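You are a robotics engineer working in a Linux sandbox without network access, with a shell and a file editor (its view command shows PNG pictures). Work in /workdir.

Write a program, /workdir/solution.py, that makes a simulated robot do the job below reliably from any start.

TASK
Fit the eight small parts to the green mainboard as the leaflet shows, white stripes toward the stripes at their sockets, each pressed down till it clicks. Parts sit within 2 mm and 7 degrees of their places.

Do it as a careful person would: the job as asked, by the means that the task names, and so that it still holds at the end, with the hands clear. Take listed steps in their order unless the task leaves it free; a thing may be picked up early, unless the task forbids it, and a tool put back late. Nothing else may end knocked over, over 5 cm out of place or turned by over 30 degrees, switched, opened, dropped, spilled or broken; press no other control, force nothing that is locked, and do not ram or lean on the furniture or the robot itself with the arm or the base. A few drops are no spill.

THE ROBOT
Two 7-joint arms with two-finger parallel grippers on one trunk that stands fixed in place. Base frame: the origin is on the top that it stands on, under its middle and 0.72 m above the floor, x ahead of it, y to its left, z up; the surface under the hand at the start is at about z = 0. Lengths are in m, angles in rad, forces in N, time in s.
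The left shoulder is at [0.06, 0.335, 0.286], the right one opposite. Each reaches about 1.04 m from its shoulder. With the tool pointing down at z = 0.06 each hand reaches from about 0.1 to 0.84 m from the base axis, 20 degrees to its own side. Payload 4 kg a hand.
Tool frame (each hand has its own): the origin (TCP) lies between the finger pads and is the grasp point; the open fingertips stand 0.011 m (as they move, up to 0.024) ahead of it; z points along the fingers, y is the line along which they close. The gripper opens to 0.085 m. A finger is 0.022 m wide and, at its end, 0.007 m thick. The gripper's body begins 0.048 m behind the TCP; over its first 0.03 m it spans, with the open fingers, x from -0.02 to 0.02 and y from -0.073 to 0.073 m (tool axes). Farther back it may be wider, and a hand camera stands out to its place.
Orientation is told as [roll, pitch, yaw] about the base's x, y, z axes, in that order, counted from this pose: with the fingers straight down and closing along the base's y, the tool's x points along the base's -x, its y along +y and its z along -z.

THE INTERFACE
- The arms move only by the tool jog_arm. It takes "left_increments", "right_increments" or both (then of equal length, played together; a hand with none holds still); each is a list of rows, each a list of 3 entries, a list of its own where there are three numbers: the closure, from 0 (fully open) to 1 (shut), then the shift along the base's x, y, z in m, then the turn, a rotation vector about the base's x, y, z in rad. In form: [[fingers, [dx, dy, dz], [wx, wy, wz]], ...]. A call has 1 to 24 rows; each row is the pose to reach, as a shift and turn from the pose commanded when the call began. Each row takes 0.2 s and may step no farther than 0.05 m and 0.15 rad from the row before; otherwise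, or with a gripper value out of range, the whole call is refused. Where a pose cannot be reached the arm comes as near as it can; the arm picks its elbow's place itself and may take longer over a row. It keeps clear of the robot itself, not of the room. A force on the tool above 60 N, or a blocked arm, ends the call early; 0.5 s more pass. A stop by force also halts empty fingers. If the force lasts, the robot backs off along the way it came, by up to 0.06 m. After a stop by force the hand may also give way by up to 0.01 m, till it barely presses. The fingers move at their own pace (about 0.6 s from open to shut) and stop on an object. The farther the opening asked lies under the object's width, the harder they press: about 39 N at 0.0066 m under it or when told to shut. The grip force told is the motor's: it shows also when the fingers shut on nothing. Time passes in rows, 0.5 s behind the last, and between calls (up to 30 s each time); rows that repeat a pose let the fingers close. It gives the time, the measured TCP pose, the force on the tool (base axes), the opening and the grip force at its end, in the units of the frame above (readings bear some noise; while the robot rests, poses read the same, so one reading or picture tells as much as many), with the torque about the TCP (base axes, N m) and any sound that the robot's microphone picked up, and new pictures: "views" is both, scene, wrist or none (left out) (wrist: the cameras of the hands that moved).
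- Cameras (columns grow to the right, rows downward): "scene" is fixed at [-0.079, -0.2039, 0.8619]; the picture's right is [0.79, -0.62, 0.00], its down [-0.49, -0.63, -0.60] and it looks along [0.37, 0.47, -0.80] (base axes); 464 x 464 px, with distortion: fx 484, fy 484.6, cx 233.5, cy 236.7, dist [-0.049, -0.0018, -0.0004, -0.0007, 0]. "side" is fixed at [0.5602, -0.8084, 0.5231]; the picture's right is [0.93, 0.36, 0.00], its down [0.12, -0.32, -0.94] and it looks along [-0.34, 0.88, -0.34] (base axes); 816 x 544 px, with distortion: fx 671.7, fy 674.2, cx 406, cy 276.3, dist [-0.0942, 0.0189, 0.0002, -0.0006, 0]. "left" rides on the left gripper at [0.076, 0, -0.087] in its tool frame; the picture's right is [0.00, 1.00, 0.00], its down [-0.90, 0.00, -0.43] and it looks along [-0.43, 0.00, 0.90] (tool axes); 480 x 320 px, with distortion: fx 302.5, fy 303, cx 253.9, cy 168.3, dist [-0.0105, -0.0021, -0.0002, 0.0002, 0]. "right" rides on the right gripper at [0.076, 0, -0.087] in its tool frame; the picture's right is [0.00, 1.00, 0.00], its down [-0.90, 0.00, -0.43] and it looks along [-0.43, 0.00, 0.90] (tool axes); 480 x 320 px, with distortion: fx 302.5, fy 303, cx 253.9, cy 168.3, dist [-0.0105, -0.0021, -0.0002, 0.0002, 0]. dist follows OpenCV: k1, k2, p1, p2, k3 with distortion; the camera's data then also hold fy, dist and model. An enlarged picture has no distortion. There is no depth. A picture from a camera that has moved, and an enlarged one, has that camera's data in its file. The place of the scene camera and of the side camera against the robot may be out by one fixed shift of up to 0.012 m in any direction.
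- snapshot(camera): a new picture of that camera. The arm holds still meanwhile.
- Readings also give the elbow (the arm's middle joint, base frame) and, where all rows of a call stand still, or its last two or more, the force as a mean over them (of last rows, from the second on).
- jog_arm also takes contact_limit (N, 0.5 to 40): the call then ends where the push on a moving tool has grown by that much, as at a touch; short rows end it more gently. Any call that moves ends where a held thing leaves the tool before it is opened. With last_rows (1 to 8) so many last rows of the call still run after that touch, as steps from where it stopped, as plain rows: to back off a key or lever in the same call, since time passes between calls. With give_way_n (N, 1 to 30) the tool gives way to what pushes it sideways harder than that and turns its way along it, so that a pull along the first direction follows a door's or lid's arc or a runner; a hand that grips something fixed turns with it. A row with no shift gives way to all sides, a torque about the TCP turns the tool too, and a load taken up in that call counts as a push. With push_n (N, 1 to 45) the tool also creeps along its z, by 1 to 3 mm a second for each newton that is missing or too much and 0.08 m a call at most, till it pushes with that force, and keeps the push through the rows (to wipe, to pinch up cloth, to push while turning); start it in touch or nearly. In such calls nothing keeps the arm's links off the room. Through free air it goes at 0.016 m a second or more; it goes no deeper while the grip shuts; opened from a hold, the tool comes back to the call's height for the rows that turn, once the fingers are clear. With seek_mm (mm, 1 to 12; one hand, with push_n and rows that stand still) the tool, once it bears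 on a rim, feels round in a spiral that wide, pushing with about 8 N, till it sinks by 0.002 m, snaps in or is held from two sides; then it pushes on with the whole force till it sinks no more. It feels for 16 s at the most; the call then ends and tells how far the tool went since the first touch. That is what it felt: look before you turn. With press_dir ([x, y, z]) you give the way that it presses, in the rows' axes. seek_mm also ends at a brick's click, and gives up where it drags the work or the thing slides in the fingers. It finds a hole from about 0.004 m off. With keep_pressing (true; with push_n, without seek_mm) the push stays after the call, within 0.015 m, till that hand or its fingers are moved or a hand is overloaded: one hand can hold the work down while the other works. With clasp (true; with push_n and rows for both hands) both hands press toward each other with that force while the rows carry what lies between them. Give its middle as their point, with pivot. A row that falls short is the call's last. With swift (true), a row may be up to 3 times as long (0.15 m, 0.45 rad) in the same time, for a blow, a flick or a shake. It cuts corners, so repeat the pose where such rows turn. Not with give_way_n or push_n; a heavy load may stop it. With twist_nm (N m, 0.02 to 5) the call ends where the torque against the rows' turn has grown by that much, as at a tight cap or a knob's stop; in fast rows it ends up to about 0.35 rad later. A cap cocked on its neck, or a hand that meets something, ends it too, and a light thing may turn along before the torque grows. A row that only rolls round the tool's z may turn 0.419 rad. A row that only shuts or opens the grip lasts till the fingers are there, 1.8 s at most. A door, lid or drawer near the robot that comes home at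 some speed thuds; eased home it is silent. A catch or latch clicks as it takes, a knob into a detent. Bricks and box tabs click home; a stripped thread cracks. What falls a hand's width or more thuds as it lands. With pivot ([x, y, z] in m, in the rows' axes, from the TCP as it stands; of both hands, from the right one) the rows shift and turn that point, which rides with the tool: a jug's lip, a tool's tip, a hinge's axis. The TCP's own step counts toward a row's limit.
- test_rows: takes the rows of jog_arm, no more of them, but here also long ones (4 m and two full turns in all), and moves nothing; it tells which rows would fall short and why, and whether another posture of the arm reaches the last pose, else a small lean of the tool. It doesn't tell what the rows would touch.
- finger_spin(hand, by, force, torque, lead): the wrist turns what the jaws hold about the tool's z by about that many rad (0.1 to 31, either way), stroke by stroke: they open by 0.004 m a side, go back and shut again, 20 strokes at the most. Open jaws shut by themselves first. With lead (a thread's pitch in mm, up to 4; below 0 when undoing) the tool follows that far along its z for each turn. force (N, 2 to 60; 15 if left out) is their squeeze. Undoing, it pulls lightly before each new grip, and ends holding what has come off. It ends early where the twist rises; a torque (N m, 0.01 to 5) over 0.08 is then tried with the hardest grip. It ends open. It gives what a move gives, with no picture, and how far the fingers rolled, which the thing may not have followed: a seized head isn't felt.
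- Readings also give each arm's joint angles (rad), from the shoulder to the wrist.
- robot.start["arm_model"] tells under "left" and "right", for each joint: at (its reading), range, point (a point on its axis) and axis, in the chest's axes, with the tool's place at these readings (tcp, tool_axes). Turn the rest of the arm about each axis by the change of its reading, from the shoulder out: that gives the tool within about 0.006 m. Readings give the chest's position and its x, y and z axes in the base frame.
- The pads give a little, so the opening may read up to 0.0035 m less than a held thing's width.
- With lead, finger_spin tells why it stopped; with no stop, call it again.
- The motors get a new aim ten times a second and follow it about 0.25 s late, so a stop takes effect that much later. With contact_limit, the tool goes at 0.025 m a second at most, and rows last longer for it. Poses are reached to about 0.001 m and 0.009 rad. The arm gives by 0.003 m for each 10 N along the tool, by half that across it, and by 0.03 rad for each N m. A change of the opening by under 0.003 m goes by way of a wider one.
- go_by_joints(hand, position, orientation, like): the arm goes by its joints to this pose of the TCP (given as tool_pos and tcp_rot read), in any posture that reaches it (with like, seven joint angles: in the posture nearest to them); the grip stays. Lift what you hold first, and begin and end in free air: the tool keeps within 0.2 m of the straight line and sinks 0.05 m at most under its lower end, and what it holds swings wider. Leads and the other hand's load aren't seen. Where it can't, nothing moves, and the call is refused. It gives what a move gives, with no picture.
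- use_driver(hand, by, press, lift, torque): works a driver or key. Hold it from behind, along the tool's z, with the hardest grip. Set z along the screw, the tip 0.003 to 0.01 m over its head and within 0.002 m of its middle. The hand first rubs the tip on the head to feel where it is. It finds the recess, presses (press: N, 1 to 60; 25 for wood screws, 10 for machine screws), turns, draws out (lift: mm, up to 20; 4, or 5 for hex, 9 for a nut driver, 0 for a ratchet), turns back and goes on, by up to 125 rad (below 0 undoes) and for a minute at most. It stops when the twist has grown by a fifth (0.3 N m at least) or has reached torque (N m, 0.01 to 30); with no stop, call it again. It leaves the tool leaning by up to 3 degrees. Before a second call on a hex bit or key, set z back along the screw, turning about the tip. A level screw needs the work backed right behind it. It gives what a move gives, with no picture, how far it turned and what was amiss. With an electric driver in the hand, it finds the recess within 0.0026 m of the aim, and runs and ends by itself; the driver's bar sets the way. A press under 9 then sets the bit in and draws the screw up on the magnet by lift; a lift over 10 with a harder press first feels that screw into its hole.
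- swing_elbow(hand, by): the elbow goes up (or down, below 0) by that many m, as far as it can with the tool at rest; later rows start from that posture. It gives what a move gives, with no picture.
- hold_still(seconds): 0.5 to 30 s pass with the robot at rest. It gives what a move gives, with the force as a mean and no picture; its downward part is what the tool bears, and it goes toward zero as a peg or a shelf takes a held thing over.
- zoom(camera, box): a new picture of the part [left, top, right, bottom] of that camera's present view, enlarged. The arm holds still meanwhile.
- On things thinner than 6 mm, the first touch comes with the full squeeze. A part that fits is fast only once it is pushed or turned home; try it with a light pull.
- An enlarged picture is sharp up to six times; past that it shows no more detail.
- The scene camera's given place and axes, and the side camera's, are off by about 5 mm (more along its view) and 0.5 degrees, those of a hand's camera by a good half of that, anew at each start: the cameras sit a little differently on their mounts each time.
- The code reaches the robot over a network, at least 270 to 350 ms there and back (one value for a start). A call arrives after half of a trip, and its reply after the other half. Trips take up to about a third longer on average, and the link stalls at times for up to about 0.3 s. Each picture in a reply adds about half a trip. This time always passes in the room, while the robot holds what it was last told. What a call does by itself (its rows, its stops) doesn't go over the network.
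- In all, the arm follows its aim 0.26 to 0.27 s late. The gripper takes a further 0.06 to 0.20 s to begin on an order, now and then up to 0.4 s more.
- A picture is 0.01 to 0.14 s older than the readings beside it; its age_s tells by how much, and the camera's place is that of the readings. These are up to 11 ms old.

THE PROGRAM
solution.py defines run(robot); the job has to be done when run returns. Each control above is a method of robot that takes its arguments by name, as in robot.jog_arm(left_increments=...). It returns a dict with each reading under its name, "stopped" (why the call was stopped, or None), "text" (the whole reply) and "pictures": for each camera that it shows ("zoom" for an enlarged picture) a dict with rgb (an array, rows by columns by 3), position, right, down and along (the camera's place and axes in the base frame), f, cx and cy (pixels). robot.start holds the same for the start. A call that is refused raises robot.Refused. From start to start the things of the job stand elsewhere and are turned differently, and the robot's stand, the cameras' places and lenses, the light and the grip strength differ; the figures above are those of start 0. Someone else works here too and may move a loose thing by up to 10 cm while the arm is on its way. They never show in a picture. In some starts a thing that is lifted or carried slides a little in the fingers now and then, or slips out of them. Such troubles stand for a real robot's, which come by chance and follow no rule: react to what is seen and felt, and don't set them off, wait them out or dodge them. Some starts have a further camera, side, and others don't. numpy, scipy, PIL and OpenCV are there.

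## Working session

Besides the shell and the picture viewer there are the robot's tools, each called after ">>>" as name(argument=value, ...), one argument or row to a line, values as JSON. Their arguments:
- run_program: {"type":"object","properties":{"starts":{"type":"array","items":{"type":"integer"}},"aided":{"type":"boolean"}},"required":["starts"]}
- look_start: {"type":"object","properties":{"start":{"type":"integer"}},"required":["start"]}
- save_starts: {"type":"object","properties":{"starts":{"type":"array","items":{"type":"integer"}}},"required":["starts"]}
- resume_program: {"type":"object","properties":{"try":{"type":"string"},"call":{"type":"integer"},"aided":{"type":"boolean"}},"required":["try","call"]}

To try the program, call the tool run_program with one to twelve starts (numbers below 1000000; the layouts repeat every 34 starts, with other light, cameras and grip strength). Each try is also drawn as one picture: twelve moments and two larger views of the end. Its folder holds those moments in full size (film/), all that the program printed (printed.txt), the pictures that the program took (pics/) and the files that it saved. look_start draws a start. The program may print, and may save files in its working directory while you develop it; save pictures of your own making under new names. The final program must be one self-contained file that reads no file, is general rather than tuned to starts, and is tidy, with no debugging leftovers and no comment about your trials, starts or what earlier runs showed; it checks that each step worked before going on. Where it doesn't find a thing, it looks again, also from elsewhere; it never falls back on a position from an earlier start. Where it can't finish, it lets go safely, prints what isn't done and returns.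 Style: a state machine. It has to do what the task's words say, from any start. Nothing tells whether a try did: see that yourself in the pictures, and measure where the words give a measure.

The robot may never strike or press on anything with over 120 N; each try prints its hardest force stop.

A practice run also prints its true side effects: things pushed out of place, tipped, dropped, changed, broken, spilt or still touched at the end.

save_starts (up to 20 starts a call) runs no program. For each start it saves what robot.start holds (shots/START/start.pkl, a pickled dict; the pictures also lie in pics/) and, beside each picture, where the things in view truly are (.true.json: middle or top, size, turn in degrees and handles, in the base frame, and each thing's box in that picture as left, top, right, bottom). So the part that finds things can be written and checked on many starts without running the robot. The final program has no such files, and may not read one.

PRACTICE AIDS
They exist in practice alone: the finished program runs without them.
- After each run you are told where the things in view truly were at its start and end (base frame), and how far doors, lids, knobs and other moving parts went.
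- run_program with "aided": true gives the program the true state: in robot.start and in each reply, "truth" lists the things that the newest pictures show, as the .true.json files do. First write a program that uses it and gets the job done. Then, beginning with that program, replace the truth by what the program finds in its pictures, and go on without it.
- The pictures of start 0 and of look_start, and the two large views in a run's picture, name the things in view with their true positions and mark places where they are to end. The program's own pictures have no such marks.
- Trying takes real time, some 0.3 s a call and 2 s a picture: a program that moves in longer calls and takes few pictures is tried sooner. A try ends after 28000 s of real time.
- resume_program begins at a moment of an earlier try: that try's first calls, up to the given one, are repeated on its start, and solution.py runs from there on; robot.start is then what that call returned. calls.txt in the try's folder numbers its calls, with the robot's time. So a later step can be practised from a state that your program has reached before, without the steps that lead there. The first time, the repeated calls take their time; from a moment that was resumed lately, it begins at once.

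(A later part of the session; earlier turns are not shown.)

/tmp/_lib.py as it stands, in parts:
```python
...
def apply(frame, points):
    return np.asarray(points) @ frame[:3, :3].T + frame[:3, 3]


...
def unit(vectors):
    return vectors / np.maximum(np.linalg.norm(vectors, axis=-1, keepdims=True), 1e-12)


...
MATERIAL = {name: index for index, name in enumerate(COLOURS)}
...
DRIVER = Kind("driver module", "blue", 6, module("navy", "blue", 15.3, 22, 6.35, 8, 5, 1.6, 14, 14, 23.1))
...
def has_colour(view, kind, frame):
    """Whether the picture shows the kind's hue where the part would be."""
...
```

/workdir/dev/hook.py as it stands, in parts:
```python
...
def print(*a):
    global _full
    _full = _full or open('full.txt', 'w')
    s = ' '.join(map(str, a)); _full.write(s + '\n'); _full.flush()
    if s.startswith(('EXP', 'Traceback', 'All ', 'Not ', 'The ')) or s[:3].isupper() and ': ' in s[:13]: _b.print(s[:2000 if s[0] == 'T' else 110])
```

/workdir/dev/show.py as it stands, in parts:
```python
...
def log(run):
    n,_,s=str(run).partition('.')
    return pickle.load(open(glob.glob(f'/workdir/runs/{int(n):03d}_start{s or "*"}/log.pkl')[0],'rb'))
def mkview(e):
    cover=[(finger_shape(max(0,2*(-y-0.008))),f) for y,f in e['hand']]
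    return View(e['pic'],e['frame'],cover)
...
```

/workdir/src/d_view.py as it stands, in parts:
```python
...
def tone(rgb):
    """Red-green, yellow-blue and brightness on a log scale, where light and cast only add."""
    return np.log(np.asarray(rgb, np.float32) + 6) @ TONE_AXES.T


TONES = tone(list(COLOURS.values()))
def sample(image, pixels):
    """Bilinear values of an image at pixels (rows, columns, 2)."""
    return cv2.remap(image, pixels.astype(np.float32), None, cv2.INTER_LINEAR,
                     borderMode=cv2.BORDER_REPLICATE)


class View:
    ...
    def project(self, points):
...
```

```bash
cd /workdir && grep -n "#17[0-9] \|#18[0-9] \|#16[5-9] " runs/019_start11/full.txt | cut -c1-220; cat dev/after.sh; cat dev/ed.py
```

```text
293:    locate_part [8.9s] #165 relay at [159. -23.  12.] [0.018000000000000002, 0.026] -> c [166.8   4.9  38.2] 7.7] yaw 116.6 tilt 88.6 a 0.26
294:    locate_part [8.7s] #166 relay at [159.  85.  12.] [0.018000000000000002, 0.026] -> c [187.2  68.9  42.9] 7.1] yaw -90.6 tilt 17.2 a 0.23
295:    locate_part [10.1s] #167 relay at [203. -23.  12.] [0.018000000000000002, 0.026] -> c [199.9   1.9  36.2] 20.8] yaw 89.9 tilt 21.3 a 0.23
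296:    spots [0.4s] #168 11
297:    locate_part [0.9s] #169 flat fuse at [281. 307.  12.] [0.0] -> c [282.2 310.8   2.1]  1.7] yaw 55.3 tilt 87.1 a 0.67
298:    locate_part [4.9s] #170 relay at [165. 201.  12.] [0.0] -> c [170.9 209.3  13. ] 3. ] yaw 180.0 tilt 90.0 a 0.42
299:    locate_part [1.1s] #171 fuse holder at [165. 201.  12.] [0.0] -> c [170.  205.1   6.5]   0. ] yaw 90.0 tilt 0.0 a 0.75
300:    spots [0.6s] #172 11
301:    locate_part [11.9s] #173 relay at [211.  -1.  12.] [0.018000000000000002, 0.026] -> c [230.7 -11.1  43.5] 27. ] yaw 130.7 tilt 2.5 a 0.12
302:    locate_part [10.2s] #174 relay at [159.  -1.  12.] [0.018000000000000002, 0.026] -> c [153.6  -3.3  36.4] .6] yaw -152.9 tilt 17.1 a 0.12
303:    locate_part [10.8s] #175 relay at [219.  41.  12.] [0.018000000000000002, 0.026] -> c [232.   33.7  36.3] 7.2] yaw 179.2 tilt 93.2 a 0.35
307:    locate_part [9.5s] #176 relay at [232.  34.  36.] [0.018000000000000002, 0.026] -> c None  a 0.00
308:    spots [0.5s] #177 10
309:    locate_part [10.3s] #178 relay at [157. -19.  12.] [0.018000000000000002, 0.026] -> c [180.3 -13.6  42. ] 41.3] yaw -1.1 tilt 87.5 a 0.15
310:    locate_part [11.5s] #179 relay at [207. -21.  12.] [0.018000000000000002, 0.026] -> c [196.3 -17.9  33.7] 33.9] yaw 39.5 tilt 90.7 a 0.21
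311:    locate_part [8.5s] #180 relay at [255.  61.  12.] [0.018000000000000002, 0.026] -> c None  a 0.00
312:    locate_part [11.1s] #181 relay at [179. -21.  12.] [0.018000000000000002, 0.026] -> c [196.7 -16.8  36. ] 36.5] yaw 90.1 tilt 91.9 a 0.32
318:    locate_part [13.7s] #182 relay at [197. -17.  36.] [0.018000000000000002, 0.026] -> c [201.8 -14.6  37.2] 21.8] yaw -1.4 tilt 22.0 a 0.20
319:    spots [0.7s] #183 17
320:    locate_part [12.3s] #184 relay at [253.  -9.  12.] [0.018000000000000002, 0.026] -> c [254.4 -17.3  35.4]  19.9] yaw 2.4 tilt 19.6 a 0.14
321:    locate_part [14.9s] #185 relay at [159. -21.  12.] [0.018000000000000002, 0.026] -> c [191.  -11.2  38.4] .8] yaw -134.2 tilt 81.0 a 0.14
322:    locate_part [14.8s] #186 relay at [209.  47.  12.] [0.018000000000000002, 0.026] -> c [232.2  19.4  43.9] 8.5] yaw -13.8 tilt 21.3 a 0.22
323:    locate_part [13.3s] #187 relay at [181. -21.  12.] [0.018000000000000002, 0.026] -> c [198.  -12.6  35.4] 6. ] yaw -99.4 tilt 92.2 a 0.12
324:    locate_part [14.6s] #188 relay at [203. -21.  12.] [0.018000000000000002, 0.026] -> c [196.5  -6.2  35.1] .1] yaw 137.2 tilt 103.9 a 0.17
325:    locate_part [15.2s] #189 relay at [159.  13.  12.] [0.018000000000000002, 0.026] -> c [189.1   1.5  38. ] 6.8] yaw -93.0 tilt 85.6 a 0.18
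#!/bin/sh
# after.sh RUN START FROMPATTERN NLINES
f=$(ls -d /workdir/runs/$(printf %03d $1)_start$2)/full.txt
n=$(grep -n -m1 -E "$3" $f | cut -d: -f1); n=$((n>${5:-6}?n-${5:-6}:1))
tail -n +$n $f | grep -v "spots \[\|^RECOVER t\|^CHOOSE t\|^RELEASE t\|^CHECK t\|refit_board" | sed -E 's/ cpu[0-9]+//; s/\[[0-9.]+s\] //; s/ +/ /g; s/0\.018000000000000002/.018/; s/stopped in row.*//; s/ module//; s/locate_//' | cut -c1-175 | head -$4
def edit(name,*pairs):
    import glob
    p=glob.glob(f'/workdir/src/{name}_*.py')[0] if len(name)==1 else name; s=open(p).read()
    for a,b in zip(pairs[::2],pairs[1::2]):
        assert s.count(a)==1,(name,s.count(a),a[:70]); s=s.replace(a,b)
    open(p,'w').write(s)
def between(name,start,end,new):
    import glob
    p=glob.glob(f'/workdir/src/{name}_*.py')[0]; s=open(p).read()
    assert s.count(start)==1,(s.count(start),start); i=s.index(start); j=s.index(end,i) if end else len(s)
    open(p,'w').write(s[:i]+new+s[j:])
```

```bash
cd /workdir && grep -h "locate_part.* relay at .*0\.018" runs/01[6-9]*/full.txt | grep -v "a 0\.[012]" | cut -c1-200; cat dev/rec2.py; cat dev/rec1.py | head -70
```

```text
    locate_part [8.7s] #79 relay at [208. 289.  12.] [0.018000000000000002, 0.026] -> c [196.4 263.   38.5] 22.5] yaw 93.8 tilt 14.2 a 0.41
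    locate_part [6.6s] #116 relay at [211. 233.  12.] [0.018000000000000002, 0.026] -> c [216.  231.7  38.3] .4] yaw -179.8 tilt 15.1 a 0.36
    locate_part [7.3s] #150 relay at [299. 221.  12.] [0.018000000000000002, 0.026] -> c [303.5 219.4  34.1]  17.6] yaw 88.9 tilt 2.9 a 0.34
    locate_part [5.2s] #164 relay at [299. 238.  12.] [0.018000000000000002, 0.026] -> c [296.6 226.9  41.9]  25.3] yaw 89.3 tilt 2.1 a 0.32
    locate_part [1.5s] #169 relay at [254. 125.  12.] [0.018000000000000002, 0.026] -> c [276.7 141.4  34.7] 18.2] yaw -89.5 tilt 2.4 a 0.64
    locate_part [1.7s] #172 relay at [263. 165.  12.] [0.018000000000000002, 0.026] -> c [283.2 145.3  44.1] 27.6] yaw -90.8 tilt 3.9 a 0.68
    locate_part [2.2s] #176 relay at [283. 145.  44.] [0.018000000000000002, 0.026] -> c [280.6 145.1  41.3] 24.8] yaw -90.0 tilt 1.3 a 0.67
    locate_part [2.3s] #178 relay at [281. 145.  41.] [0.018000000000000002, 0.026] -> c [280.6 144.8  40.2] 23.6] yaw -90.2 tilt 1.8 a 0.63
    locate_part [10.8s] #175 relay at [219.  41.  12.] [0.018000000000000002, 0.026] -> c [232.   33.7  36.3] 7.2] yaw 179.2 tilt 93.2 a 0.35
    locate_part [11.1s] #181 relay at [179. -21.  12.] [0.018000000000000002, 0.026] -> c [196.7 -16.8  36. ] 36.5] yaw 90.1 tilt 91.9 a 0.32
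    locate_part [9.8s] #100 relay at [251.  17.  12.] [0.018000000000000002, 0.026] -> c [232.7  -4.1  43.7] 27.2] yaw -89.1 tilt 0.7 a 0.49
    locate_part [12.1s] #101 relay at [233.  -4.  44.] [0.018000000000000002, 0.026] -> c [232.6  -4.3  44.5] 28. ] yaw -89.2 tilt 0.3 a 0.64
# offline: parts that lie on the board
from rec1 import *
def solids(B): return [TABLE]+[block(f,l,h) for s,f in B.bodies() for l,h in zip(s.low,s.high)]
def drop(B,k,F):
    S=solids(B); pts=np.vstack([k.rough.points,k.shape.corners]); F=shifted(F,Z*(0.06-apply(F,pts)[:,2].min()))
    zs=np.arange(0,-0.0601,-0.0002); gp=gap(apply(F,pts)+zs[:,None,None]*Z,0,S); j=np.argmax(gp<0.0001); F=shifted(F,zs[j]*Z)
    P=apply(F,pts); touch=P[gap(P[:,None],0,S)<0.0006][:,:2]; c=apply(F,k.middle)[:2]
    ang=np.sort(np.arctan2(*(touch-c).T[::-1])); stable=len(ang)>2 and np.diff(np.r_[ang,ang[0]+2*np.pi]).max()<np.pi+0.5
    return F,stable
def case2(seed):
    R=np.random.default_rng(seed); i=int(R.integers(34)); s=int(R.choice([1,2,3,4,5,5,5,6,7])); k=SOCKETS[s][0]
    B,Q,P,s=mk(i,k,s,(0,0),0,Z)
    while True:
        rest=k.rests[0] if k is FUSE else k.rests[int(R.integers(len(k.rests)))]
        c=B.seat(s)[:3,3]+R.normal(0,.035,3); F,st=drop(B,k,pose(c*(1,1,0),turn(R.uniform(0,6.283)*Z))@rest)
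        if st and 0.004<apply(F,k.shape.corners)[:,2].min()<0.03: break
    P.frame=F; return i,B,Q,P,s
if __name__=='__main__':
  for seed in range(int(sys.argv[1]),int(sys.argv[2])):
    i,B,Q,P,s=case2(seed); t=time.time(); ok=False
    out=f'{seed} L{i} {P.kind.name[:3]} {(apply(inverse(B.board),P.centre)*1000).round()} up{P.frame[2,:3].round(1)}'.replace('  ',' ')
    for n in range(6):
        m=plan_transfer(B,[P],[s],{h:(Q[h],0) for h in HANDS},[])
        if m is None: break
        out+=f" {m.hand[0]}{'~%d'%(1000*apart(m.goal,P.frame)[0]) if not m.grip.width else 'F' if m.socket is not None else 'S'+str(stages_left(P.kind,m.goal))}={m.cost:.0f}"
        if m.grip.width: ok=True; break
        P.frame=drop(B,P.kind,m.goal)[0]
    print('ok  ' if ok else 'FAIL',out,f'{time.time()-t:.0f}s',flush=True)
from rec0 import *
def mk(i,k,s,xy,yaw,up,keep=None):
    B=world(i); S=start(i); Q={h:np.array(S[h+'_joint angles']) for h in HANDS}
    for h in HANDS: B.parking[h]=parking_posture(h,B.standing_blocks(),B.board,Q[h]); Q[h]=B.parking[h]
    B.seated=set(range(s)); B.loose=[p for p in B.loose if p.kind is HOLDER or KINDS.index(p.kind)>KINDS.index(k)]
    rest=max(k.rests,key=lambda r:r[2,:3]@up); F=pose((*xy,0))@rest
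    F=turned(F,k,np.radians(yaw)-math.atan2(F[1,0],F[0,0])); P=Part(k,F); B.loose.append(P); return B,Q,P,s
def settle(k,F):
    rest=max(k.rests,key=lambda r:r[2,:3]@F[2,:3]); c=apply(F,k.shape.centre)
    R=Rotation.align_vectors([Z],[F[:3,:3]@rest[2,:3]])[0].as_matrix()@F[:3,:3]
    p=c-R@k.shape.centre; p[2]=-(k.shape.corners@R[2]).min(); return pose(p,R)
def solve(B,Q,P,s,out=''):
    t=time.time(); ok=False
    for n in range(7):
        m=plan_transfer(B,[P],[s],{h:(Q[h],0) for h in HANDS},[])
        if m is None: break
        ti=lambda F:round(np.degrees(np.arccos(-(F@m.grip.tool)[2,2])))
        out+=f" {m.hand[0]}{'~' if not m.grip.width else 'F' if m.socket is not None else 'S'+str(stages_left(P.kind,m.goal))}[{ti(P.frame)}/{ti(m.goal)}]={m.cost:.0f}"
        if m.socket is not None: ok=True; break
        P.frame=settle(P.kind,m.goal)
    print('ok  ' if ok else 'FAIL',out,f'{time.time()-t:.0f}s',flush=True); return m
if __name__=='__main__':
  if len(sys.argv)>1:
    for seed in range(int(sys.argv[1]),int(sys.argv[2])):
        i,B,Q,P,s,mode=case(seed); solve(B,Q,P,s,f'{seed} L{i} {mode} {P.kind.name[:3]} {(P.centre[:2]*1000).round()} up{P.frame[2,:3].round(1)}')
  else:
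    solve(*mk(21,DRIVER,2,(.243,-.130),99,(0,.92,-.4)),'55a')
    solve(*mk(21,DRIVER,2,(.2427,-.1468),26,(1,0,0)),'55b')
    solve(*mk(13,MOTOR,6,(.409,.083),135,(0,1,0)),'47a')
    solve(*mk(13,MOTOR,6,(.409,.083),135,(0,-1,0)),'47b')
    solve(*mk(25,FUSE,5,(.151,.347),156,(0,1,0)),'59')
    i,B,Q,P,s,mode=case(1036); solve(B,Q,P,s,'1036')
```

```bash
cd /workdir && dev/after.sh 19 10 "CARRY: there" 40 14; echo ======; dev/after.sh 19 10 "other way round" 30 14
```

```text
REACH t399.3
 part #50 driver at [193. 77. 30.] [.018, 0.026] -> c [193.2 76.1 28.9] 7] yaw -143.9 tilt 109.0 a 0.49
 part #52 motor connector at [128. -18. 11.] [0.0] -> c [126. -19.8 10.5] 0. ] yaw -162.3 tilt 0.0 a 0.57
 plan_transfer driver right socket None cost 9.3 (1, 280, -1) tilt 36/61 tip [-0.5 0. 8.4] goal [204.4 -95.4 3.5] yaw 0.9 tilt 21.1
REACH t432.9
 part #53 driver at [193. 76. 29.] [.018, 0.026] -> c [192.8 75.6 29. ] 9] yaw -142.9 tilt 109.6 a 0.56
 part #55 motor connector at [126. -20. 11.] [0.0] -> c [125.4 -20.4 10.5] 0. ] yaw -162.2 tilt 0.0 a 0.57
GRASP t454.6
LIFT t481.6
 held #56 d [ 0.09 -0.33 -1.06] rot [ 0.012 0.006 -0.024] a 0.60 | c [208.1 93.9 99.6] yaw -144.7 tilt 108.7 prior c [208. 93.2 98.7]
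CARRY t485.8
CARRY: there is no free route
SET_DOWN t499.1
 t505.1 jog {'contact_limit': 2} err [-0.2 0.1 4.2] rot 0.004 F [0.0, -0.2, -0.2] w 0.0221 
REFIND t509.0
 part #57 driver at [232. 230. 8.] [0.0] -> c [232.3 229.3 7.6] .2] yaw -136.9 tilt 92.9 a 0.70
 plan_transfer driver left socket None cost 7.2 (1, 310, -1) tilt 43/34 tip [0.3 0. 4.8] goal [203.5 -95.2 1.8] yaw 179.5 tilt 15.7
CALIBRATE t509.0
 t532.1 joints {} err [-0.2 -0. 0.1] rot 0.004 F [0.1, 0.0, 0.0] w 0.0258 [ 0.28 -0.01 0.29 0.01 -0. 0. 0. ]
 calibrate_mount mount [ 2.9 -0.5 -1.9] [ 1.4 -0.3 0.2] board [204.9 55. -0.5] yaw -90.1 tilt 0.2 scatter [1. 1. 0.9 0.7]
 plan_transfer driver left socket None cost 5.6 (1, 310, -1) tilt 43/34 tip [0.3 0. 4.8] goal [204.5 -95.2 1.8] yaw -135.1 tilt 15.7
REACH t566.3
 part #62 driver at [232. 229. 8.] [0.0] -> c [232.7 230. 7.5] .1] yaw -136.8 tilt 92.9 a 0.59
 part #64 relay at [ 216. -192. 17.] [0.0] -> c [ 217. -191.9 16.6] 0. ] yaw -63.0 tilt 0.0 a 0.33
 part #65 fuse holder at [ 216. -192. 17.] [0.0] -> c [ 192.4 -305. 6.5] 0. ] yaw -116.5 tilt 0.0 a 0.15
 part #66 motor connector at [125. -20. 11.] [0.0] -> c [126.2 -20. 10.5] 0. ] yaw -161.7 tilt 0.0 a 0.52
 part #67 relay at [171. 199. 12.] [0.0] -> c [192.5 211.9 16.5] 0. ] yaw 130.8 tilt 0.0 a 0.07
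 part #68 relay at [169. 221. 12.] [0.0] -> c [208.1 232.4 16.5] 0. ] yaw 87.0 tilt 0.0 a 0.07
GRASP t581.7
 t599.0 jog {'contact_limit': 3} err [0.5 0.3 1. ] rot 0.005 F [-0.5, -0.2, 0.2] w 0.031 
LIFT t600.8
 held #69 d [-0.83 0.2 1.63] rot [-0.003 0.052 0.005] a 0.51 | c [250.8 247.1 72.6] .6] yaw 18.6 tilt 89.7 prior c [251.9 248.5 73.3]
LIFT: the driver seems to be the other way round
 REFUSED left [-0.197, 0.525, 0.051, 2.046, -0.377, 1.274, -0.265] [0.309, 0.804, -0.423, 1.993, -0.83, 0.717, 2.446] [-1.517, -0.007, 0.29, 1.005, -0.003, 1.7, 2.419] a move 
SET_DOWN t620.7
 t626.5 jog {'contact_limit': 2} err [-0.1 0.5 3.9] rot 0.002 F [0.1, 0.3, 0.8] w 0.022 
REFIND t630.4
 part #70 driver at [205. -95. 12.] [0.0] -> c [207.2 -93.2 11.6] 0. ] yaw -134.8 tilt 0.0 a 0.71
 plan_transfer driver left socket 1 cost 0.5 (0, 0, -1) tilt 0/0 tip [ 0. 1.2 11.7] goal [230.9 73. 19.1] yaw -90.1 tilt 0.2
REACH t630.4
======
 plan_transfer driver left socket None cost 5.6 (1, 310, -1) tilt 43/34 tip [0.3 0. 4.8] goal [204.5 -95.2 1.8] yaw -135.1 tilt 15.7
REACH t566.3
 part #62 driver at [232. 229. 8.] [0.0] -> c [232.7 230. 7.5] .1] yaw -136.8 tilt 92.9 a 0.59
 part #64 relay at [ 216. -192. 17.] [0.0] -> c [ 217. -191.9 16.6] 0. ] yaw -63.0 tilt 0.0 a 0.33
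 part #65 fuse holder at [ 216. -192. 17.] [0.0] -> c [ 192.4 -305. 6.5] 0. ] yaw -116.5 tilt 0.0 a 0.15
 part #66 motor connector at [125. -20. 11.] [0.0] -> c [126.2 -20. 10.5] 0. ] yaw -161.7 tilt 0.0 a 0.52
 part #67 relay at [171. 199. 12.] [0.0] -> c [192.5 211.9 16.5] 0. ] yaw 130.8 tilt 0.0 a 0.07
 part #68 relay at [169. 221. 12.] [0.0] -> c [208.1 232.4 16.5] 0. ] yaw 87.0 tilt 0.0 a 0.07
GRASP t581.7
 t599.0 jog {'contact_limit': 3} err [0.5 0.3 1. ] rot 0.005 F [-0.5, -0.2, 0.2] w 0.031 
LIFT t600.8
 held #69 d [-0.83 0.2 1.63] rot [-0.003 0.052 0.005] a 0.51 | c [250.8 247.1 72.6] .6] yaw 18.6 tilt 89.7 prior c [251.9 248.5 73.3]
LIFT: the driver seems to be the other way round
 REFUSED left [-0.197, 0.525, 0.051, 2.046, -0.377, 1.274, -0.265] [0.309, 0.804, -0.423, 1.993, -0.83, 0.717, 2.446] [-1.517, -0.007, 0.29, 1.005, -0.003, 1.7, 2.419] a move 
SET_DOWN t620.7
 t626.5 jog {'contact_limit': 2} err [-0.1 0.5 3.9] rot 0.002 F [0.1, 0.3, 0.8] w 0.022 
REFIND t630.4
 part #70 driver at [205. -95. 12.] [0.0] -> c [207.2 -93.2 11.6] 0. ] yaw -134.8 tilt 0.0 a 0.71
 plan_transfer driver left socket 1 cost 0.5 (0, 0, -1) tilt 0/0 tip [ 0. 1.2 11.7] goal [230.9 73. 19.1] yaw -90.1 tilt 0.2
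REACH t630.4
 part #71 driver at [207. -93. 12.] [0.0] -> c [206.8 -93.3 11.5] 0. ] yaw -134.6 tilt 0.0 a 0.69
GRASP t641.6
LIFT t655.3
 held #73 d [0.02 0.03 1.82] rot [0.001 0.011 0.001] a 0.66 | c [206.2 -92.8 86.1] 6] yaw -134.4 tilt 0.8 prior c [206.2 -92.8 87.9]
CARRY t659.5
ALIGN t662.9
 held #74 d [-0.15 -0.02 0.37] rot [ 0.001 -0.003 -0. ] a 0.64 | c [230.8 73.5 42.5] . ] yaw -90.1 tilt 0.5 prior c [230.6 73.5 42.9]
INSERT t668.1
 t672.1 jog {'push_n': 25, 'seek_mm': 3} err [ 0.6 -0.4 -9.1] rot 0.006 F [-0.6, -0.5, 0.9] w 0.0137 snap [0.0006, 0.0, -0.0051] 
 seated? #75 [0. 0. 0.4] [ 0.003 0. -0.001] a 0.71
```

```bash
cd /workdir && dev/after.sh 19 14 "did not close" 34 10; echo ======; dev/after.sh 19 15 "would meet" 26 12; echo ======;  dev/after.sh 19 21 "no driver" 50 30
```

```text
 part #24 power connector at [-105. 255. 11.] [0.0] -> c [-104.9 276.5 7.6] 7.6] yaw 81.2 tilt 90.0 a 0.13
 part #27 power connector at [270. 35. 12.] [0.0] -> c [269.8 31.6 10.5] -0. ] yaw -18.1 tilt 0.0 a 0.59
 plan_transfer driver right socket 0 cost 0.3 (0, 0, 1) tilt 0/0 tip [ 0. 1.2 11.7] goal [281.1 260.7 19.1] yaw -90.3 tilt 0.1
REACH t151.5
 part #28 driver at [371. 258. 12.] [0.0] -> c [372. 259. 11.5] -0.] yaw 37.5 tilt 0.0 a 0.75
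GRASP t163.2
GRASP: the fingers did not close on the driver as planned
 plan_transfer driver right socket 0 cost 0.3 (0, 0, -1) tilt 0/0 tip [ 0. 1.2 11.7] goal [281.1 260.7 19.1] yaw -90.3 tilt 0.1
REACH t178.7
 part #30 driver at [372. 259. 12.] [0.0] -> c None a 0.00
 part #32 relay at [339. 170. 17.] [0.0] -> c [338.3 170. 16.5] -0. ] yaw 59.9 tilt 0.0 a 0.55
 part #33 fuse holder at [339. 170. 17.] [0.0] -> c [337.8 173. 6.5] -0. ] yaw 8.9 tilt 0.0 a 0.11
 part #34 driver at [385. 178. 12.] [0.0] -> c [386.7 177.4 11.6] 0. ] yaw 20.7 tilt 0.0 a 0.63
REACH: the driver is no longer where it was
 plan_transfer driver right socket 1 cost 0.6 (0, 350, 1) tilt 10/10 tip [ 0. 0.9 12.9] goal [280.9 222.7 19.1] yaw -90.3 tilt 0.1
REACH t194.8
 part #35 driver at [387. 177. 12.] [0.0] -> c [387.7 177.9 11.5] -0. ] yaw 20.8 tilt 0.0 a 0.73
GRASP t223.5
LIFT t240.9
 held #37 d [-0.7 0.33 0.23] rot [ 0.006 -0.003 0.017] a 0.67 | c [385.3 182.4 86.5] 5. ] yaw 19.8 tilt 0.5 prior c [384.7 183. 86.6]
CARRY t245.2
ALIGN t252.7
 held #38 d [-0.12 -0.01 0.16] rot [ 0.005 -0.008 -0.001] a 0.68 | c [280. 223. 43.5] .9] yaw -90.1 tilt 0.4 prior c [280.1 223. 43.6]
INSERT t258.0
 t267.3 jog {'push_n': 25, 'seek_mm': 3} err [ 0.3 -0.3 -8.9] rot 0.011 F [-0.5, 0.6, 1.2] w 0.0138 snap [0.0, -0.0001, -0.0047] 
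 seated? #39 [-0. -0.3 0.1] [-0.005 0.004 0.007] a 0.75
 plan_transfer driver right socket 0 cost 0.9 (0, 340, 1) tilt 20/20 tip [ 0. -1.7 14.7] goal [281.1 260.7 19.1] yaw -90.3 tilt 0.1
REACH t271.2
 part #40 driver at [147. 276. 12.] [0.0] -> c [144.5 275.6 11.6] 0. ] yaw -81.0 tilt 0.0 a 0.75
GRASP t278.6
LIFT t290.0
 held #42 d [-0.32 0.38 0.37] rot [0.006 0.003 0.009] a 0.73 | c [157.4 276.6 85.2] .6] yaw -81.7 tilt 0.4 prior c [157.8 277.1 85.4]
CARRY t294.1
ALIGN t296.9
======
 plan_transfer motor connector left socket 6 cost 1.0 (0, 340, 1) tilt 20/20 tip [ 0. -5.2 13.2] goal [275. 232.8 19. ] yaw -90.0 tilt 0.4
REACH t700.8
 part #75 motor connector at [254. 94. 11.] [0.0] -> c [254.5 93.2 10.5] 0. ] yaw -102.8 tilt 0.0 a 0.51
GRASP t707.1
LIFT t717.4
 held #77 d [-0.31 0.6 0.19] rot [ 0.003 -0.03 -0.003] a 0.39 | c [267.1 89.8 84.5] 9] yaw -102.5 tilt 2.0 prior c [267.5 90.3 84.5]
CARRY t721.6
ALIGN t725.7
 held #78 d [2.48 0.26 2.05] rot [ 0.001 0.338 -0. ] a 0.37 | c [277.7 231.8 40.8] 9] yaw -90.0 tilt 19.8 prior c [276. 232.1 43.5]
 held #79 d [ 2.13 -0.14 1.47] rot [ 0.001 0.31 -0.002] a 0.56 | c [275.8 232.6 41.4] 4] yaw -89.9 tilt 18.2 prior c [275. 232.4 43.9]
ALIGN: the part sits so that the fingers would meet the board's fittings
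SET_DOWN t740.6
REFIND t751.1
 part #80 motor connector at [304. 78. 11.] [0.0] -> c [319.5 93.2 6.5] .6] yaw -138.7 tilt 90.0 a 0.22
SURVEY t751.1
 part #82 motor connector at [317. 93. 11.] [0.0] -> c [318.3 93.3 6.5] 6.5] yaw -45.9 tilt 90.0 a 0.60
 plan_transfer motor connector left socket None cost 5.3 (0, 60, 1) tilt 30/49 tip [ 0. 0.8 11.4] goal [205.1 104.9 0.9] yaw 0.1 tilt 11.4
REACH t764.8
 part #83 motor connector at [318. 93. 7.] [0.0] -> c [319.4 93.2 6.5] 6.5] yaw -46.1 tilt 90.0 a 0.56
GRASP t789.5
 t800.1 jog {'contact_limit': 3} err [ 0.3 -0.3 0.4] rot 0.004 F [-0.2, -0.6, 0.2] w 0.03 
LIFT t801.7
 held #85 d [-0.37 0.59 0.59] rot [0.003 0.001 0. ] a 0.57 | c [334.3 106.1 78.3] 3] yaw -46.0 tilt 90.0 prior c [334.4 107. 78.6]
CARRY t805.8
SET_DOWN t815.7
 held #86 d [ 0.15 0.18 -0.15] rot [ 0. 0.005 -0. ] a 0.67 | c [204.4 77.1 74.6] .3] yaw -0.1 tilt 11.0 prior c [204.3 77.1 74.4]
======
 part #44 driver at [287. 20. 12.] [0.0] -> c [284.7 21.5 11.5] 1] yaw -154.6 tilt 180.0 a 0.59
 plan_transfer driver right socket None cost 10.3 (0, 160, -1) tilt 20/35 tip [ 0. 0.5 12. ] goal [ 133.2 -119.7 20.2] yaw 89.7 tilt 124.7
REACH t302.9
 part #45 driver at [285. 21. 12.] [0.0] -> c [284.3 20.7 7.6] 8.1] yaw 25.7 tilt 92.9 a 0.08
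 part #47 relay at [287. 20. 12.] [0.0] -> c [283. 28. 16.5] 0.] yaw 179.5 tilt 0.0 a 0.06
 part #48 driver at [287. 18. 12.] [0.0] -> c [284. 21. 7.6] 8.1] yaw 25.3 tilt 92.9 a 0.07
REACH: the driver is no longer where it was
SURVEY t336.4
 part #50 driver at [287. 18. 12.] [0.0] -> c None a 0.00
 part #53 driver at [175. -7. 12.] [.018, 0.026] -> c None a 0.00
 t443.2 joints {} err [0.1 0.5 0.1] rot 0.005 F [-0.1, -0.4, 0.4] w 0.085 [ 0.45 -0.01 0.44 0.01 0. 0.01 0.01]
SURVEY: no driver was found
SURVEY t443.2
 part #67 driver at [287. 20. 12.] [0.0] -> c [284.4 20.9 11.5] 1] yaw -154.3 tilt 180.0 a 0.56
 plan_transfer driver right socket None cost 10.4 (0, 170, -1) tilt 10/45 tip [ 0. -2.6 10.5] goal [ 133.2 -119.7 20.2] yaw 89.7 tilt 124.7
REACH t454.9
 part #68 driver at [284. 21. 12.] [0.0] -> c [284.5 21.7 11.5] 1] yaw -154.8 tilt 180.0 a 0.65
GRASP t477.8
LIFT t490.9
 held #70 d [-0.05 0.15 0.42] rot [ 0.013 -0.007 0.003] a 0.62 | c [288.4 15.8 87.3] yaw -154.6 tilt 179.2 prior c [288.2 15.7 87.7]
CARRY t495.1
SET_DOWN t502.9
 held #71 d [-0.13 0.01 0.28] rot [ 0.003 -0.002 0.002] a 0.56 | c [ 151.5 -118.8 79.4] 9] yaw 89.5 tilt 124.4 prior c [ 151.8 -118.8 79.5]
 t509.7 jog {'contact_limit': 2} err [0.2 0.1 1.8] rot 0.005 F [-0.2, 0.5, 0.8] w 0.0152 
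REFIND t514.0
 part #72 driver at [ 124. -120. 14.] [0.0] -> c None a 0.00
SURVEY t514.0
 part #74 driver at [ 126. -119. 12.] [0.0] -> c [ 129.8 -119. 10.6] 2.7] yaw 91.8 tilt 100.5 a 0.55
 plan_transfer driver right socket None cost 5.8 (0, 40, -1) tilt 60/21 tip [0. 2.5 2.5] goal [ 128.9 -120.2 3. ] yaw 179.6 tilt 18.6
REACH t528.2
 part #75 driver at [ 130. -119. 11.] [0.0] -> c [ 129.7 -119. 10.6] 2.7] yaw 89.8 tilt 100.5 a 0.70
GRASP t563.4
 t574.7 jog {'contact_limit': 3} err [-0.3 -0.2 0.6] rot 0.004 F [-0.1, 0.1, 0.2] w 0.0251 
LIFT t576.3
 held #77 d [-0.22 0.2 -0.05] rot [0.001 0.004 0.002] a 0.66 | c [ 93.4 -118.9 66.6] 7] yaw 89.7 tilt 100.7 prior c [ 93.6 -118.7 66.8]
CARRY t580.2
 REFUSED right [2.855, -0.705, -0.562, 2.334, -1.861, -0.571, 0.169] [2.381, -0.66, -0.464, 2.333, -1.204, 0.277, 0.189] [-0.325, -0.248, -0.005, 0.995, -0.012, 1.705, 2.487] 
SET_DOWN t615.1
 held #78 d [ 0.15 -0. -0.16] rot [ 0.001 -0.001 0.002] a 0.77 | c [ 129.1 -108.8 87.8] 9] yaw 179.4 tilt 18.7 prior c [ 129.1 -109. 87.7]
 t622.3 jog {'contact_limit': 2} err [-0.4 0.7 1.9] rot 0.003 F [-0.9, 0.0, -0.2] w 0.0152 
REFIND t625.9
 part #79 driver at [ 129. -124. 14.] [0.0] -> c [ 128.6 -116.2 11.5] -0. ] yaw 179.4 tilt 0.0 a 0.70
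 plan_transfer driver right socket 2 cost 1.2 (0, 20, 1) tilt 20/20 tip [ 0. 4. 14.3] goal [230.8 34.7 19.4] yaw -90.4 tilt 0.2
REACH t625.9
 part #80 driver at [ 129. -116. 12.] [0.0] -> c [ 128.6 -116.3 11.5] -0. ] yaw 179.4 tilt 0.0 a 0.70
GRASP t641.4
LIFT t656.1
 held #82 d [-0.57 0.2 0.67] rot [-0.004 0.008 0.009] a 0.60 | c [ 127.1 -102.3 86.4] .9] yaw 178.8 tilt 0.6 prior c [ 127.3 -102.6 87.2]
CARRY t660.3
ALIGN t664.5
```

```bash
cd /workdir && dev/after.sh 19 17 "did not close" 60 14
```

```text
CARRY t633.8
ALIGN t642.7
 held #80 d [ 0.06 0.01 -0.26] rot [ 0.005 -0.017 0.003] a 0.60 | c [281.2 260.5 45.7] .2] yaw -91.1 tilt 0.6 prior c [281.2 260.5 45.5]
INSERT t647.9
 t652.1 jog {'push_n': 25, 'seek_mm': 3} err [ 0.9 1.5 -9. ] rot 0.017 F [-0.1, 0.5, -0.2] w 0.0141 snap [0.0007, 0.0003, -0.0049] 
 seated? #81 [-1. -0.8 0.3] [-0.01 0.004 -0.002] a 0.66
 plan_transfer processor right socket 3 cost 0.3 (0, 0, -1) tilt 0/0 tip [ 0. 0.3 11.4] goal [232.9 259.1 19.3] yaw -91.0 tilt 0.3
REACH t656.4
 part #82 processor at [113. 161. 10.] [0.0] -> c [114. 159.7 10.1] 0. ] yaw 129.2 tilt 0.0 a 0.63
GRASP t662.1
GRASP: the fingers did not close on the processor as planned
 plan_transfer processor right socket 3 cost 0.4 (0, 0, 1) tilt 0/0 tip [ 0. 0.3 11.4] goal [232.9 259.1 19.3] yaw -91.0 tilt 0.3
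REACH t676.5
 part #84 processor at [114. 160. 10.] [0.0] -> c None a 0.00
 part #86 processor at [ 55. 192. 11.] [0.0] -> c [ 53.5 189.2 10.1] 0. ] yaw 123.3 tilt 0.0 a 0.59
REACH: the processor is no longer where it was
 plan_transfer processor right socket 3 cost 1.0 (0, 350, 1) tilt 10/10 tip [ 0. -0.1 12.8] goal [232.9 259.1 19.3] yaw -91.0 tilt 0.3
REACH t690.0
 part #87 processor at [ 54. 189. 10.] [0.0] -> c [ 52.9 188. 10.1] 0. ] yaw 123.3 tilt 0.0 a 0.60
GRASP t705.6
LIFT t721.0
 held #89 d [-0.31 -0.17 -0.22] rot [-0.003 -0.006 0.016] a 0.55 | c [ 48.9 185.7 86.7] .7] yaw 122.4 tilt 0.6 prior c [ 48.6 185.7 86.5]
CARRY t725.4
ALIGN t736.5
 held #90 d [-0.17 -0.01 0.15] rot [ 0.002 -0.007 0. ] a 0.54 | c [232. 258.8 43.3] .2] yaw -91.0 tilt 0.3 prior c [232.2 258.8 43.4]
INSERT t742.8
 t747.6 jog {'push_n': 25, 'seek_mm': 3} err [ 0.9 -0.4 -8.9] rot 0.023 F [0.4, -0.5, 1.5] w 0.0189 snap [0.0009, 0.0001, -0.0053] 
 seated? #91 [ 0.4 -0.6 0.6] [-0.012 -0.004 -0.001] a 0.59
 plan_transfer relay right socket 4 cost 0.4 (1, 0, 1) tilt 0/0 tip [ 0.9 0. 26.6] goal [278.9 144.4 19.6] yaw -91.0 tilt 0.3
REACH t751.9
 part #92 relay at [412. -12. 17.] [0.0] -> c [411.8 -8.9 16.5] -0. ] yaw 111.5 tilt 0.0 a 0.63
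 part #93 fuse holder at [412. -12. 17.] [0.0] -> c [410.6 -4.5 6.5] -0. ] yaw 111.5 tilt 0.0 a 0.28
GRASP t759.6
LIFT t770.5
 held #95 d [-0.18 -0.18 0.3 ] rot [-0.001 0.018 0.017] a 0.75 | c [411.9 -8.8 92.2] .7] yaw 110.8 tilt 1.0 prior c [411.8 -9.1 92.5]
CARRY t774.8
ALIGN t783.2
 held #96 d [ 0.18 0. -0.26] rot [-0.002 -0.008 0.003] a 0.68 | c [280.1 144.8 50.4] .8] yaw -91.2 tilt 0.8 prior c [280.1 144.7 50.1]
INSERT t789.4
 t794.0 jog {'push_n': 25, 'seek_mm': 3} err [ 0.4 -1.1 -12.3] rot 0.004 F [-0.3, 0.1, 0.4] w 0.0261 snap [0.0, -0.0002, -0.0061] 
 seated? #97 [-0.7 1.1 0.3] [-0.004 -0.002 0.003] a 0.59
 plan_transfer flat fuse right socket 5 cost 4.3 (0, 330, 1) tilt 57/30 tip [ 0. 7. 12.7] goal [227.2 222.2 19.8] yaw -91.0 tilt 0.3
REACH t798.0
 part #98 flat fuse at [334. 462. 2.] [0.0] -> c [328.1 477. 2.1] 1.7] yaw 14.4 tilt 87.1 a 0.68
 plan_transfer flat fuse right socket 5 cost 4.2 (0, 330, 1) tilt 57/30 tip [ 0. 7. 12.7] goal [227.2 222.2 19.8] yaw -91.0 tilt 0.3
REACH t806.0
 part #100 flat fuse at [328. 477. 2.] [0.0] -> c [328.1 477.1 2.2] 1.7] yaw 14.3 tilt 87.1 a 0.69
GRASP t809.4
LIFT t825.2
 held #102 d [-0.24 -0.28 0.08] rot [-0.001 -0.006 0.002] a 0.68 | c [336.1 444.6 59.3] .8] yaw 14.3 tilt 86.8 prior c [336.3 444.7 59.6]
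CARRY t829.0
EXP drop flat fuse share 0.33 at [270. 394. 112.] over board False
CARRY: induced drop
SURVEY t838.4
 part #104 flat fuse at [273. 326. 12.] [0.0] -> c [274.8 321.5 2.2] .7] yaw -126.4 tilt 87.1 a 0.67
 plan_transfer flat fuse right socket None cost 9.5 (0, 270, -1) tilt 3/3 tip [ 0. -1.5 22.2] goal [122.1 138.7 1.7] yaw 44.0 tilt 87.1
REACH t844.7
 part #105 flat fuse at [275. 322. 2.] [0.0] -> c [276.1 321.4 2.2] .7] yaw -126.3 tilt 87.1 a 0.65
GRASP t855.1
 t866.5 jog {'contact_limit': 3} err [-0.7 0.2 3.4] rot 0.002 F [0.1, 0.1, 0.2] w 0.0227 
```

```bash
cd /workdir && export OMP_NUM_THREADS=1 OPENBLAS_NUM_THREADS=1 && python3 dev/show.py 19.21:44 45r 50r 68r && cat dev/show.py
```

```text
from common import *
g=load('a','b','c','d','e','f','g','h','i'); globals().update({k:v for k,v in g.items() if k[0]!='_'})
KN={k.name:k for k in KINDS+(HOLDER,)}
def log(run):
    n,_,s=str(run).partition('.')
    return pickle.load(open(glob.glob(f'/workdir/runs/{int(n):03d}_start{s or "*"}/log.pkl')[0],'rb'))
def mkview(e):
    cover=[(finger_shape(max(0,2*(-y-0.008))),f) for y,f in e['hand']]
    return View(e['pic'],e['frame'],cover)
if __name__=='__main__':
    ims=[]; run=None
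    for a in sys.argv[1:]:
        if ':' in a: run,a=a.split(':'); L=log(run)['log']
        raw=a.endswith('r'); e=L[int(a.rstrip('r'))]; v=mkview(e)
        if e.get('fit') is None or raw: im=np.clip(np.float32(e['pic']['rgb'])*130/np.median(v.rgb.max(-1)),0,255).astype('u1')
        else: im=overlay(g,v,KN[e['kind']].shape if 'kind' in e else BOARD,e['fit'])
        if im.shape[0]>320: s=min(480/im.shape[1],320/im.shape[0]); im=cv2.resize(im,None,fx=s,fy=s,interpolation=cv2.INTER_AREA)
        cv2.putText(im,f'{run}:{a}',(4,14),0,.5,(255,255,0),1); ims.append(im)
    if os.path.exists('/workdir/view/a.png'): os.remove('/workdir/view/a.png')
    sheet(ims,3)
```

View /workdir/view/a.png

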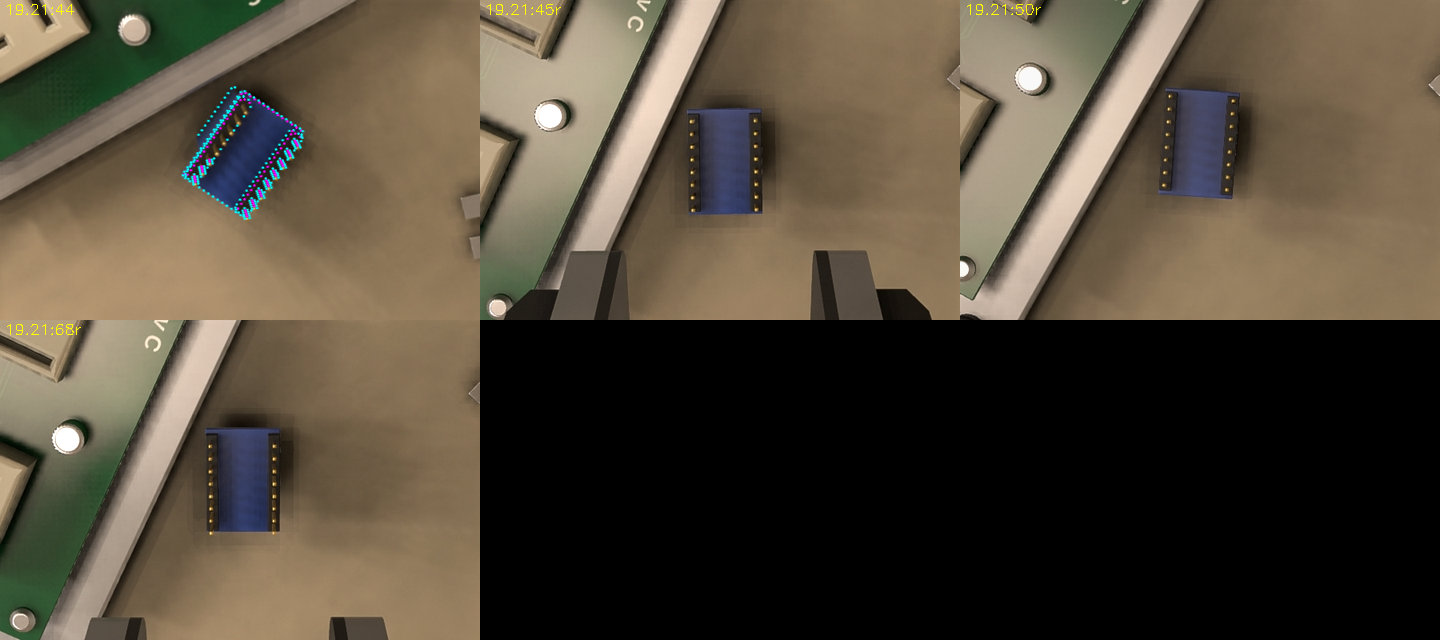

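```bash
cd /workdir && export OMP_NUM_THREADS=1 OPENBLAS_NUM_THREADS=1 && cat src/d_view.py | sed -n 1,75p; cat > dev/t12.py <<'E'
from show import *
D=log('19.21'); L=D['log']; F=L[68]['fit']
for n in (44,45,50,67,68):
    v=mkview(L[n]); kind=DRIVER
    wanted = TONES[MATERIAL[kind.colour], :2]
    main = kind.shape.material == MATERIAL[kind.colour]
    shares = np.random.default_rng(0).random((100, main.sum(), 3))
    points = apply(F, kind.shape.low[main] + shares * (kind.shape.high - kind.shape.low)[main])
    hues = tone(sample(v.rgb, v.project(points))).reshape(-1, 3)[:, :2]
    print(n, has_colour(v,DRIVER,F), wanted.round(2), TONES[MATERIAL['navy']].round(2), np.median(hues,0).round(2), np.mean(unit(hues)@unit(wanted)>.85), np.mean(hues@wanted>.3*wanted@wanted), tone(np.median(v.rgb.reshape(-1,3),0)), TONES[0])
E
python3 dev/t12.py
```

```text
# ---------------------------------------------------------------- pictures and edge fitting

TONE_AXES = np.array([[1, -1, 0], [0.5, 0.5, -1], [1 / 3, 1 / 3, 1 / 3]], np.float32)


def tone(rgb):
    """Red-green, yellow-blue and brightness on a log scale, where light and cast only add."""
    return np.log(np.asarray(rgb, np.float32) + 6) @ TONE_AXES.T


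TONES = tone(list(COLOURS.values()))


def sample(image, pixels):
    """Bilinear values of an image at pixels (rows, columns, 2)."""
    return cv2.remap(image, pixels.astype(np.float32), None, cv2.INTER_LINEAR,
                     borderMode=cv2.BORDER_REPLICATE)


class View:
    """A picture with its camera; `cover` lists the bodies of the hand that hide part of it."""

    def __init__(self, picture, frame=None, cover=()):
        self.rgb = cv2.GaussianBlur(np.asarray(picture["rgb"], np.float32), (0, 0), 0.6)
        self.focal = np.array([picture["f"], picture.get("fy", picture["f"])])
        self.middle = np.array([picture["cx"], picture["cy"]])
        self.distortion = np.array(picture.get("dist", np.zeros(5)), float)
        self.size = np.array(self.rgb.shape[1::-1])
        self.frame = told_camera(picture) if frame is None else frame
        self.cover = list(cover)

    @property
    def eye(self):
        return self.frame[:3, 3]

    def project(self, points):
        local = (points - self.eye) @ self.frame[:3, :3]
        flat = np.clip(local[..., :2] / np.maximum(local[..., 2:], 1e-3), -1.5, 1.5)
        x, y = flat[..., 0], flat[..., 1]
        k1, k2, p1, p2, k3 = self.distortion
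        square = x * x + y * y
        scale = 1 + square * (k1 + square * (k2 + square * k3))
        bent = np.stack([x * scale + 2 * p1 * x * y + p2 * (square + 2 * x * x),
                         y * scale + 2 * p2 * x * y + p1 * (square + 2 * y * y)], -1)
        return bent * self.focal + self.middle - 0.5

    def rays(self, pixels):
        flat = (np.reshape(pixels, (-1, 1, 2)) + 0.5 - self.middle) / self.focal
        flat = cv2.undistortPoints(flat.astype(float), np.eye(3), self.distortion)[:, 0]
        return unit(np.column_stack([flat, np.ones(len(flat))])) @ self.frame[:3, :3].T

    def on_plane(self, pixels, height):
        rays = self.rays(pixels)
        return self.eye + rays * (height - self.eye[2]) / np.minimum(rays[:, 2:], -1e-3)

    def holds(self, pixels, margin=2):
        return np.all((pixels >= margin) & (pixels <= self.size - 1 - margin), axis=-1)

    def offset(self, first, second):
        """How far the second point lies beside the line of sight through the first."""
        return np.linalg.norm(np.cross(unit(first - self.eye), second - self.eye))

    def pixel_size(self, point):
        return max((point - self.eye) @ self.frame[:3, 2], 0.02) / self.focal[0]


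def told_camera(picture):
    axes = np.array([picture["right"], picture["down"], picture["along"]], float).T
    return pose(picture["position"], Rotation.from_matrix(axes).as_matrix())


class Outline:
    """The edge points of a shape that one view shows, with the contrast expected across each."""

    def __init__(self, view, shape, frame, others=()):
44 True [-0.67 -0.93] [-0.23 -0.85  4.23] [-0.15 -0.54] 0.7583333333333333 0.6866666666666666 [0.159 0.328 4.463] [0.092 0.244 5.015]
45 False [-0.67 -0.93] [-0.23 -0.85  4.23] [ 0.02 -0.21] 0.365 0.07333333333333333 [0.153 0.33  4.621] [0.092 0.244 5.015]
50 False [-0.67 -0.93] [-0.23 -0.85  4.23] [ 0.03 -0.19] 0.19666666666666666 0.0 [0.158 0.327 4.746] [0.092 0.244 5.015]
67 True [-0.67 -0.93] [-0.23 -0.85  4.23] [-0.14 -0.5 ] 0.7033333333333334 0.67 [0.158 0.322 4.463] [0.092 0.244 5.015]
68 True [-0.67 -0.93] [-0.23 -0.85  4.23] [-0.02 -0.31] 0.4866666666666667 0.4116666666666667 [0.159 0.33  4.601] [0.092 0.244 5.015]
```

```bash
cd /workdir && ls -la /tmp/*.pkl; cat dev/ds0.py dev/ds3.py dev/ds4.py; grep -n "has_colour" -r src dev/*.py
```

```text
-rw-r--r-- 1 agent agent 397244748 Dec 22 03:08 /tmp/ds.pkl
-rw-r--r-- 1 agent agent  68495284 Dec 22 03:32 /tmp/ds3_0.pkl
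-rw-r--r-- 1 agent agent  66668993 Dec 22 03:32 /tmp/ds3_1.pkl
-rw-r--r-- 1 agent agent      7264 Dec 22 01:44 /tmp/rev0.pkl
-rw-r--r-- 1 agent agent      6790 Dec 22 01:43 /tmp/rev1.pkl
# collects the logged part pictures with the sockets filled at that time
from show import *
import re, collections
out=[]
for d in sorted(glob.glob('/workdir/runs/0*_start*')):
    r=int(d.split('/')[-1][:3]); s=d.split('start')[-1]
    if r<int(sys.argv[1]) or not os.path.exists(d+'/log.pkl'): continue
    L=pickle.load(open(d+'/log.pkl','rb')); seated=set(); sock=None
    for l in open(d+'/full.txt'):
        m=re.search(r'socket (\d) cost',l)
        if m: sock=int(m[1])
        if l.startswith('CHECK t'): seated=seated|{sock}
        if l.startswith('CHECK: '): seated=seated-{sock}
        m=re.search(r'locate_part.* #(\d+) .* a (\S+)',l)
        if m: out.append(dict(L['log'][int(m[1])],id=f'{r}.{s}:{m[1]}',a=float(m[2]),seated=seated,board=L['board']))
print(len(out),collections.Counter((e['kind'][:4],e['fit'] is not None and e['a']>0.3, e['fit'] is not None and abs(e['fit'][2,:3]@KN[e['kind']].rests[0][2,:3])>0.98) for e in out))
pickle.dump(out,open('/tmp/ds.pkl','wb'))
from show import *
D=pickle.load(open('/tmp/ds.pkl','rb')); part=int(sys.argv[1]); out={}
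sel=[]
for i,e in enumerate(D):
    k=KN[e['kind']]
    if k is HOLDER: continue
    usual=e['fit'] is not None and abs(e['fit'][2,:3]@k.rests[0][2,:3])>0.98 and e['a']>0.4
    if e['id'].startswith('16.55') and i%5: continue
    if usual and i%9: continue
    if e['a']<0.3 and not e['id'].startswith('18') and i%4: continue
    sel.append(e)
del D
for e in sel[part::2]:
    B=Bench(); B.board=e['board']; B.seated=e['seated']; v=mkview(e); k=KN[e['kind']]; t=time.time()
    F,a=locate_part(v,k,e['place'],e['grounds'],B.bodies(),True)
    out[e['id']]=dict(e,new=F,na=a,t=time.time()-t)
pickle.dump(out,open(f'/tmp/ds3_{part}.pkl','wb'))
from show import *
R={**pickle.load(open('/tmp/ds3_0.pkl','rb')),**pickle.load(open('/tmp/ds3_1.pkl','rb'))}
if len(sys.argv)>1:
    ims=[]
    for i in sys.argv[1:]:
        e=R[i]; v=mkview(e); k=KN[e['kind']]; im=overlay(g,v,k.shape,e['new']) if e['new'] is not None else e['pic']['rgb'].copy()
        if im.shape[0]>320: s=min(480/im.shape[1],320/im.shape[0]); im=cv2.resize(im,None,fx=s,fy=s,interpolation=cv2.INTER_AREA)
        im=im[20:300,100:380].copy(); cv2.putText(im,f"{i} {e['na']:.2f}",(4,14),0,.5,(255,255,0),1); ims.append(im)
    sheet(ims,5); sys.exit()
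same=0; print(len(R),'time',np.mean([e['t'] for e in R.values()]).round(1)); txt=[]
for i,e in sorted(R.items()):
    k=KN[e['kind']]; o,n=e['a']>=0.3,e['na']>=0.3
    if not o and not n or o and n and (alike(e['fit'],e['new'],0.002,0.1) or k.symmetric and alike(e['fit']@pose(rotation=HALF_TURN),e['new'],0.002,0.1)): same+=1; continue
    txt.append(f"{i} {k.name[:3]} {e['a']:.2f}>{e['na']:.2f}")
print(same,'same;','; '.join(txt))
src/f_find.py:152:def has_colour(view, kind, frame):
src/f_find.py:234:    fits = [fit_part(view, kind, hint, slack, FINE, others) for hint in hints if has_colour(view, kind, hint)]
src/f_find.py:244:            if has_colour(view, kind, frame):
dev/t12.py:10:    print(n, has_colour(v,DRIVER,F), wanted.round(2), TONES[MATERIAL['navy']].round(2), np.median(hues,0).round(2), np.mean(unit(hues)@unit(wanted)>.85), np.mean(hues@wanted>.3*wanted@wanted), tone(np.median(v.rgb.reshape(-1,3),0)), TONES[0])
```

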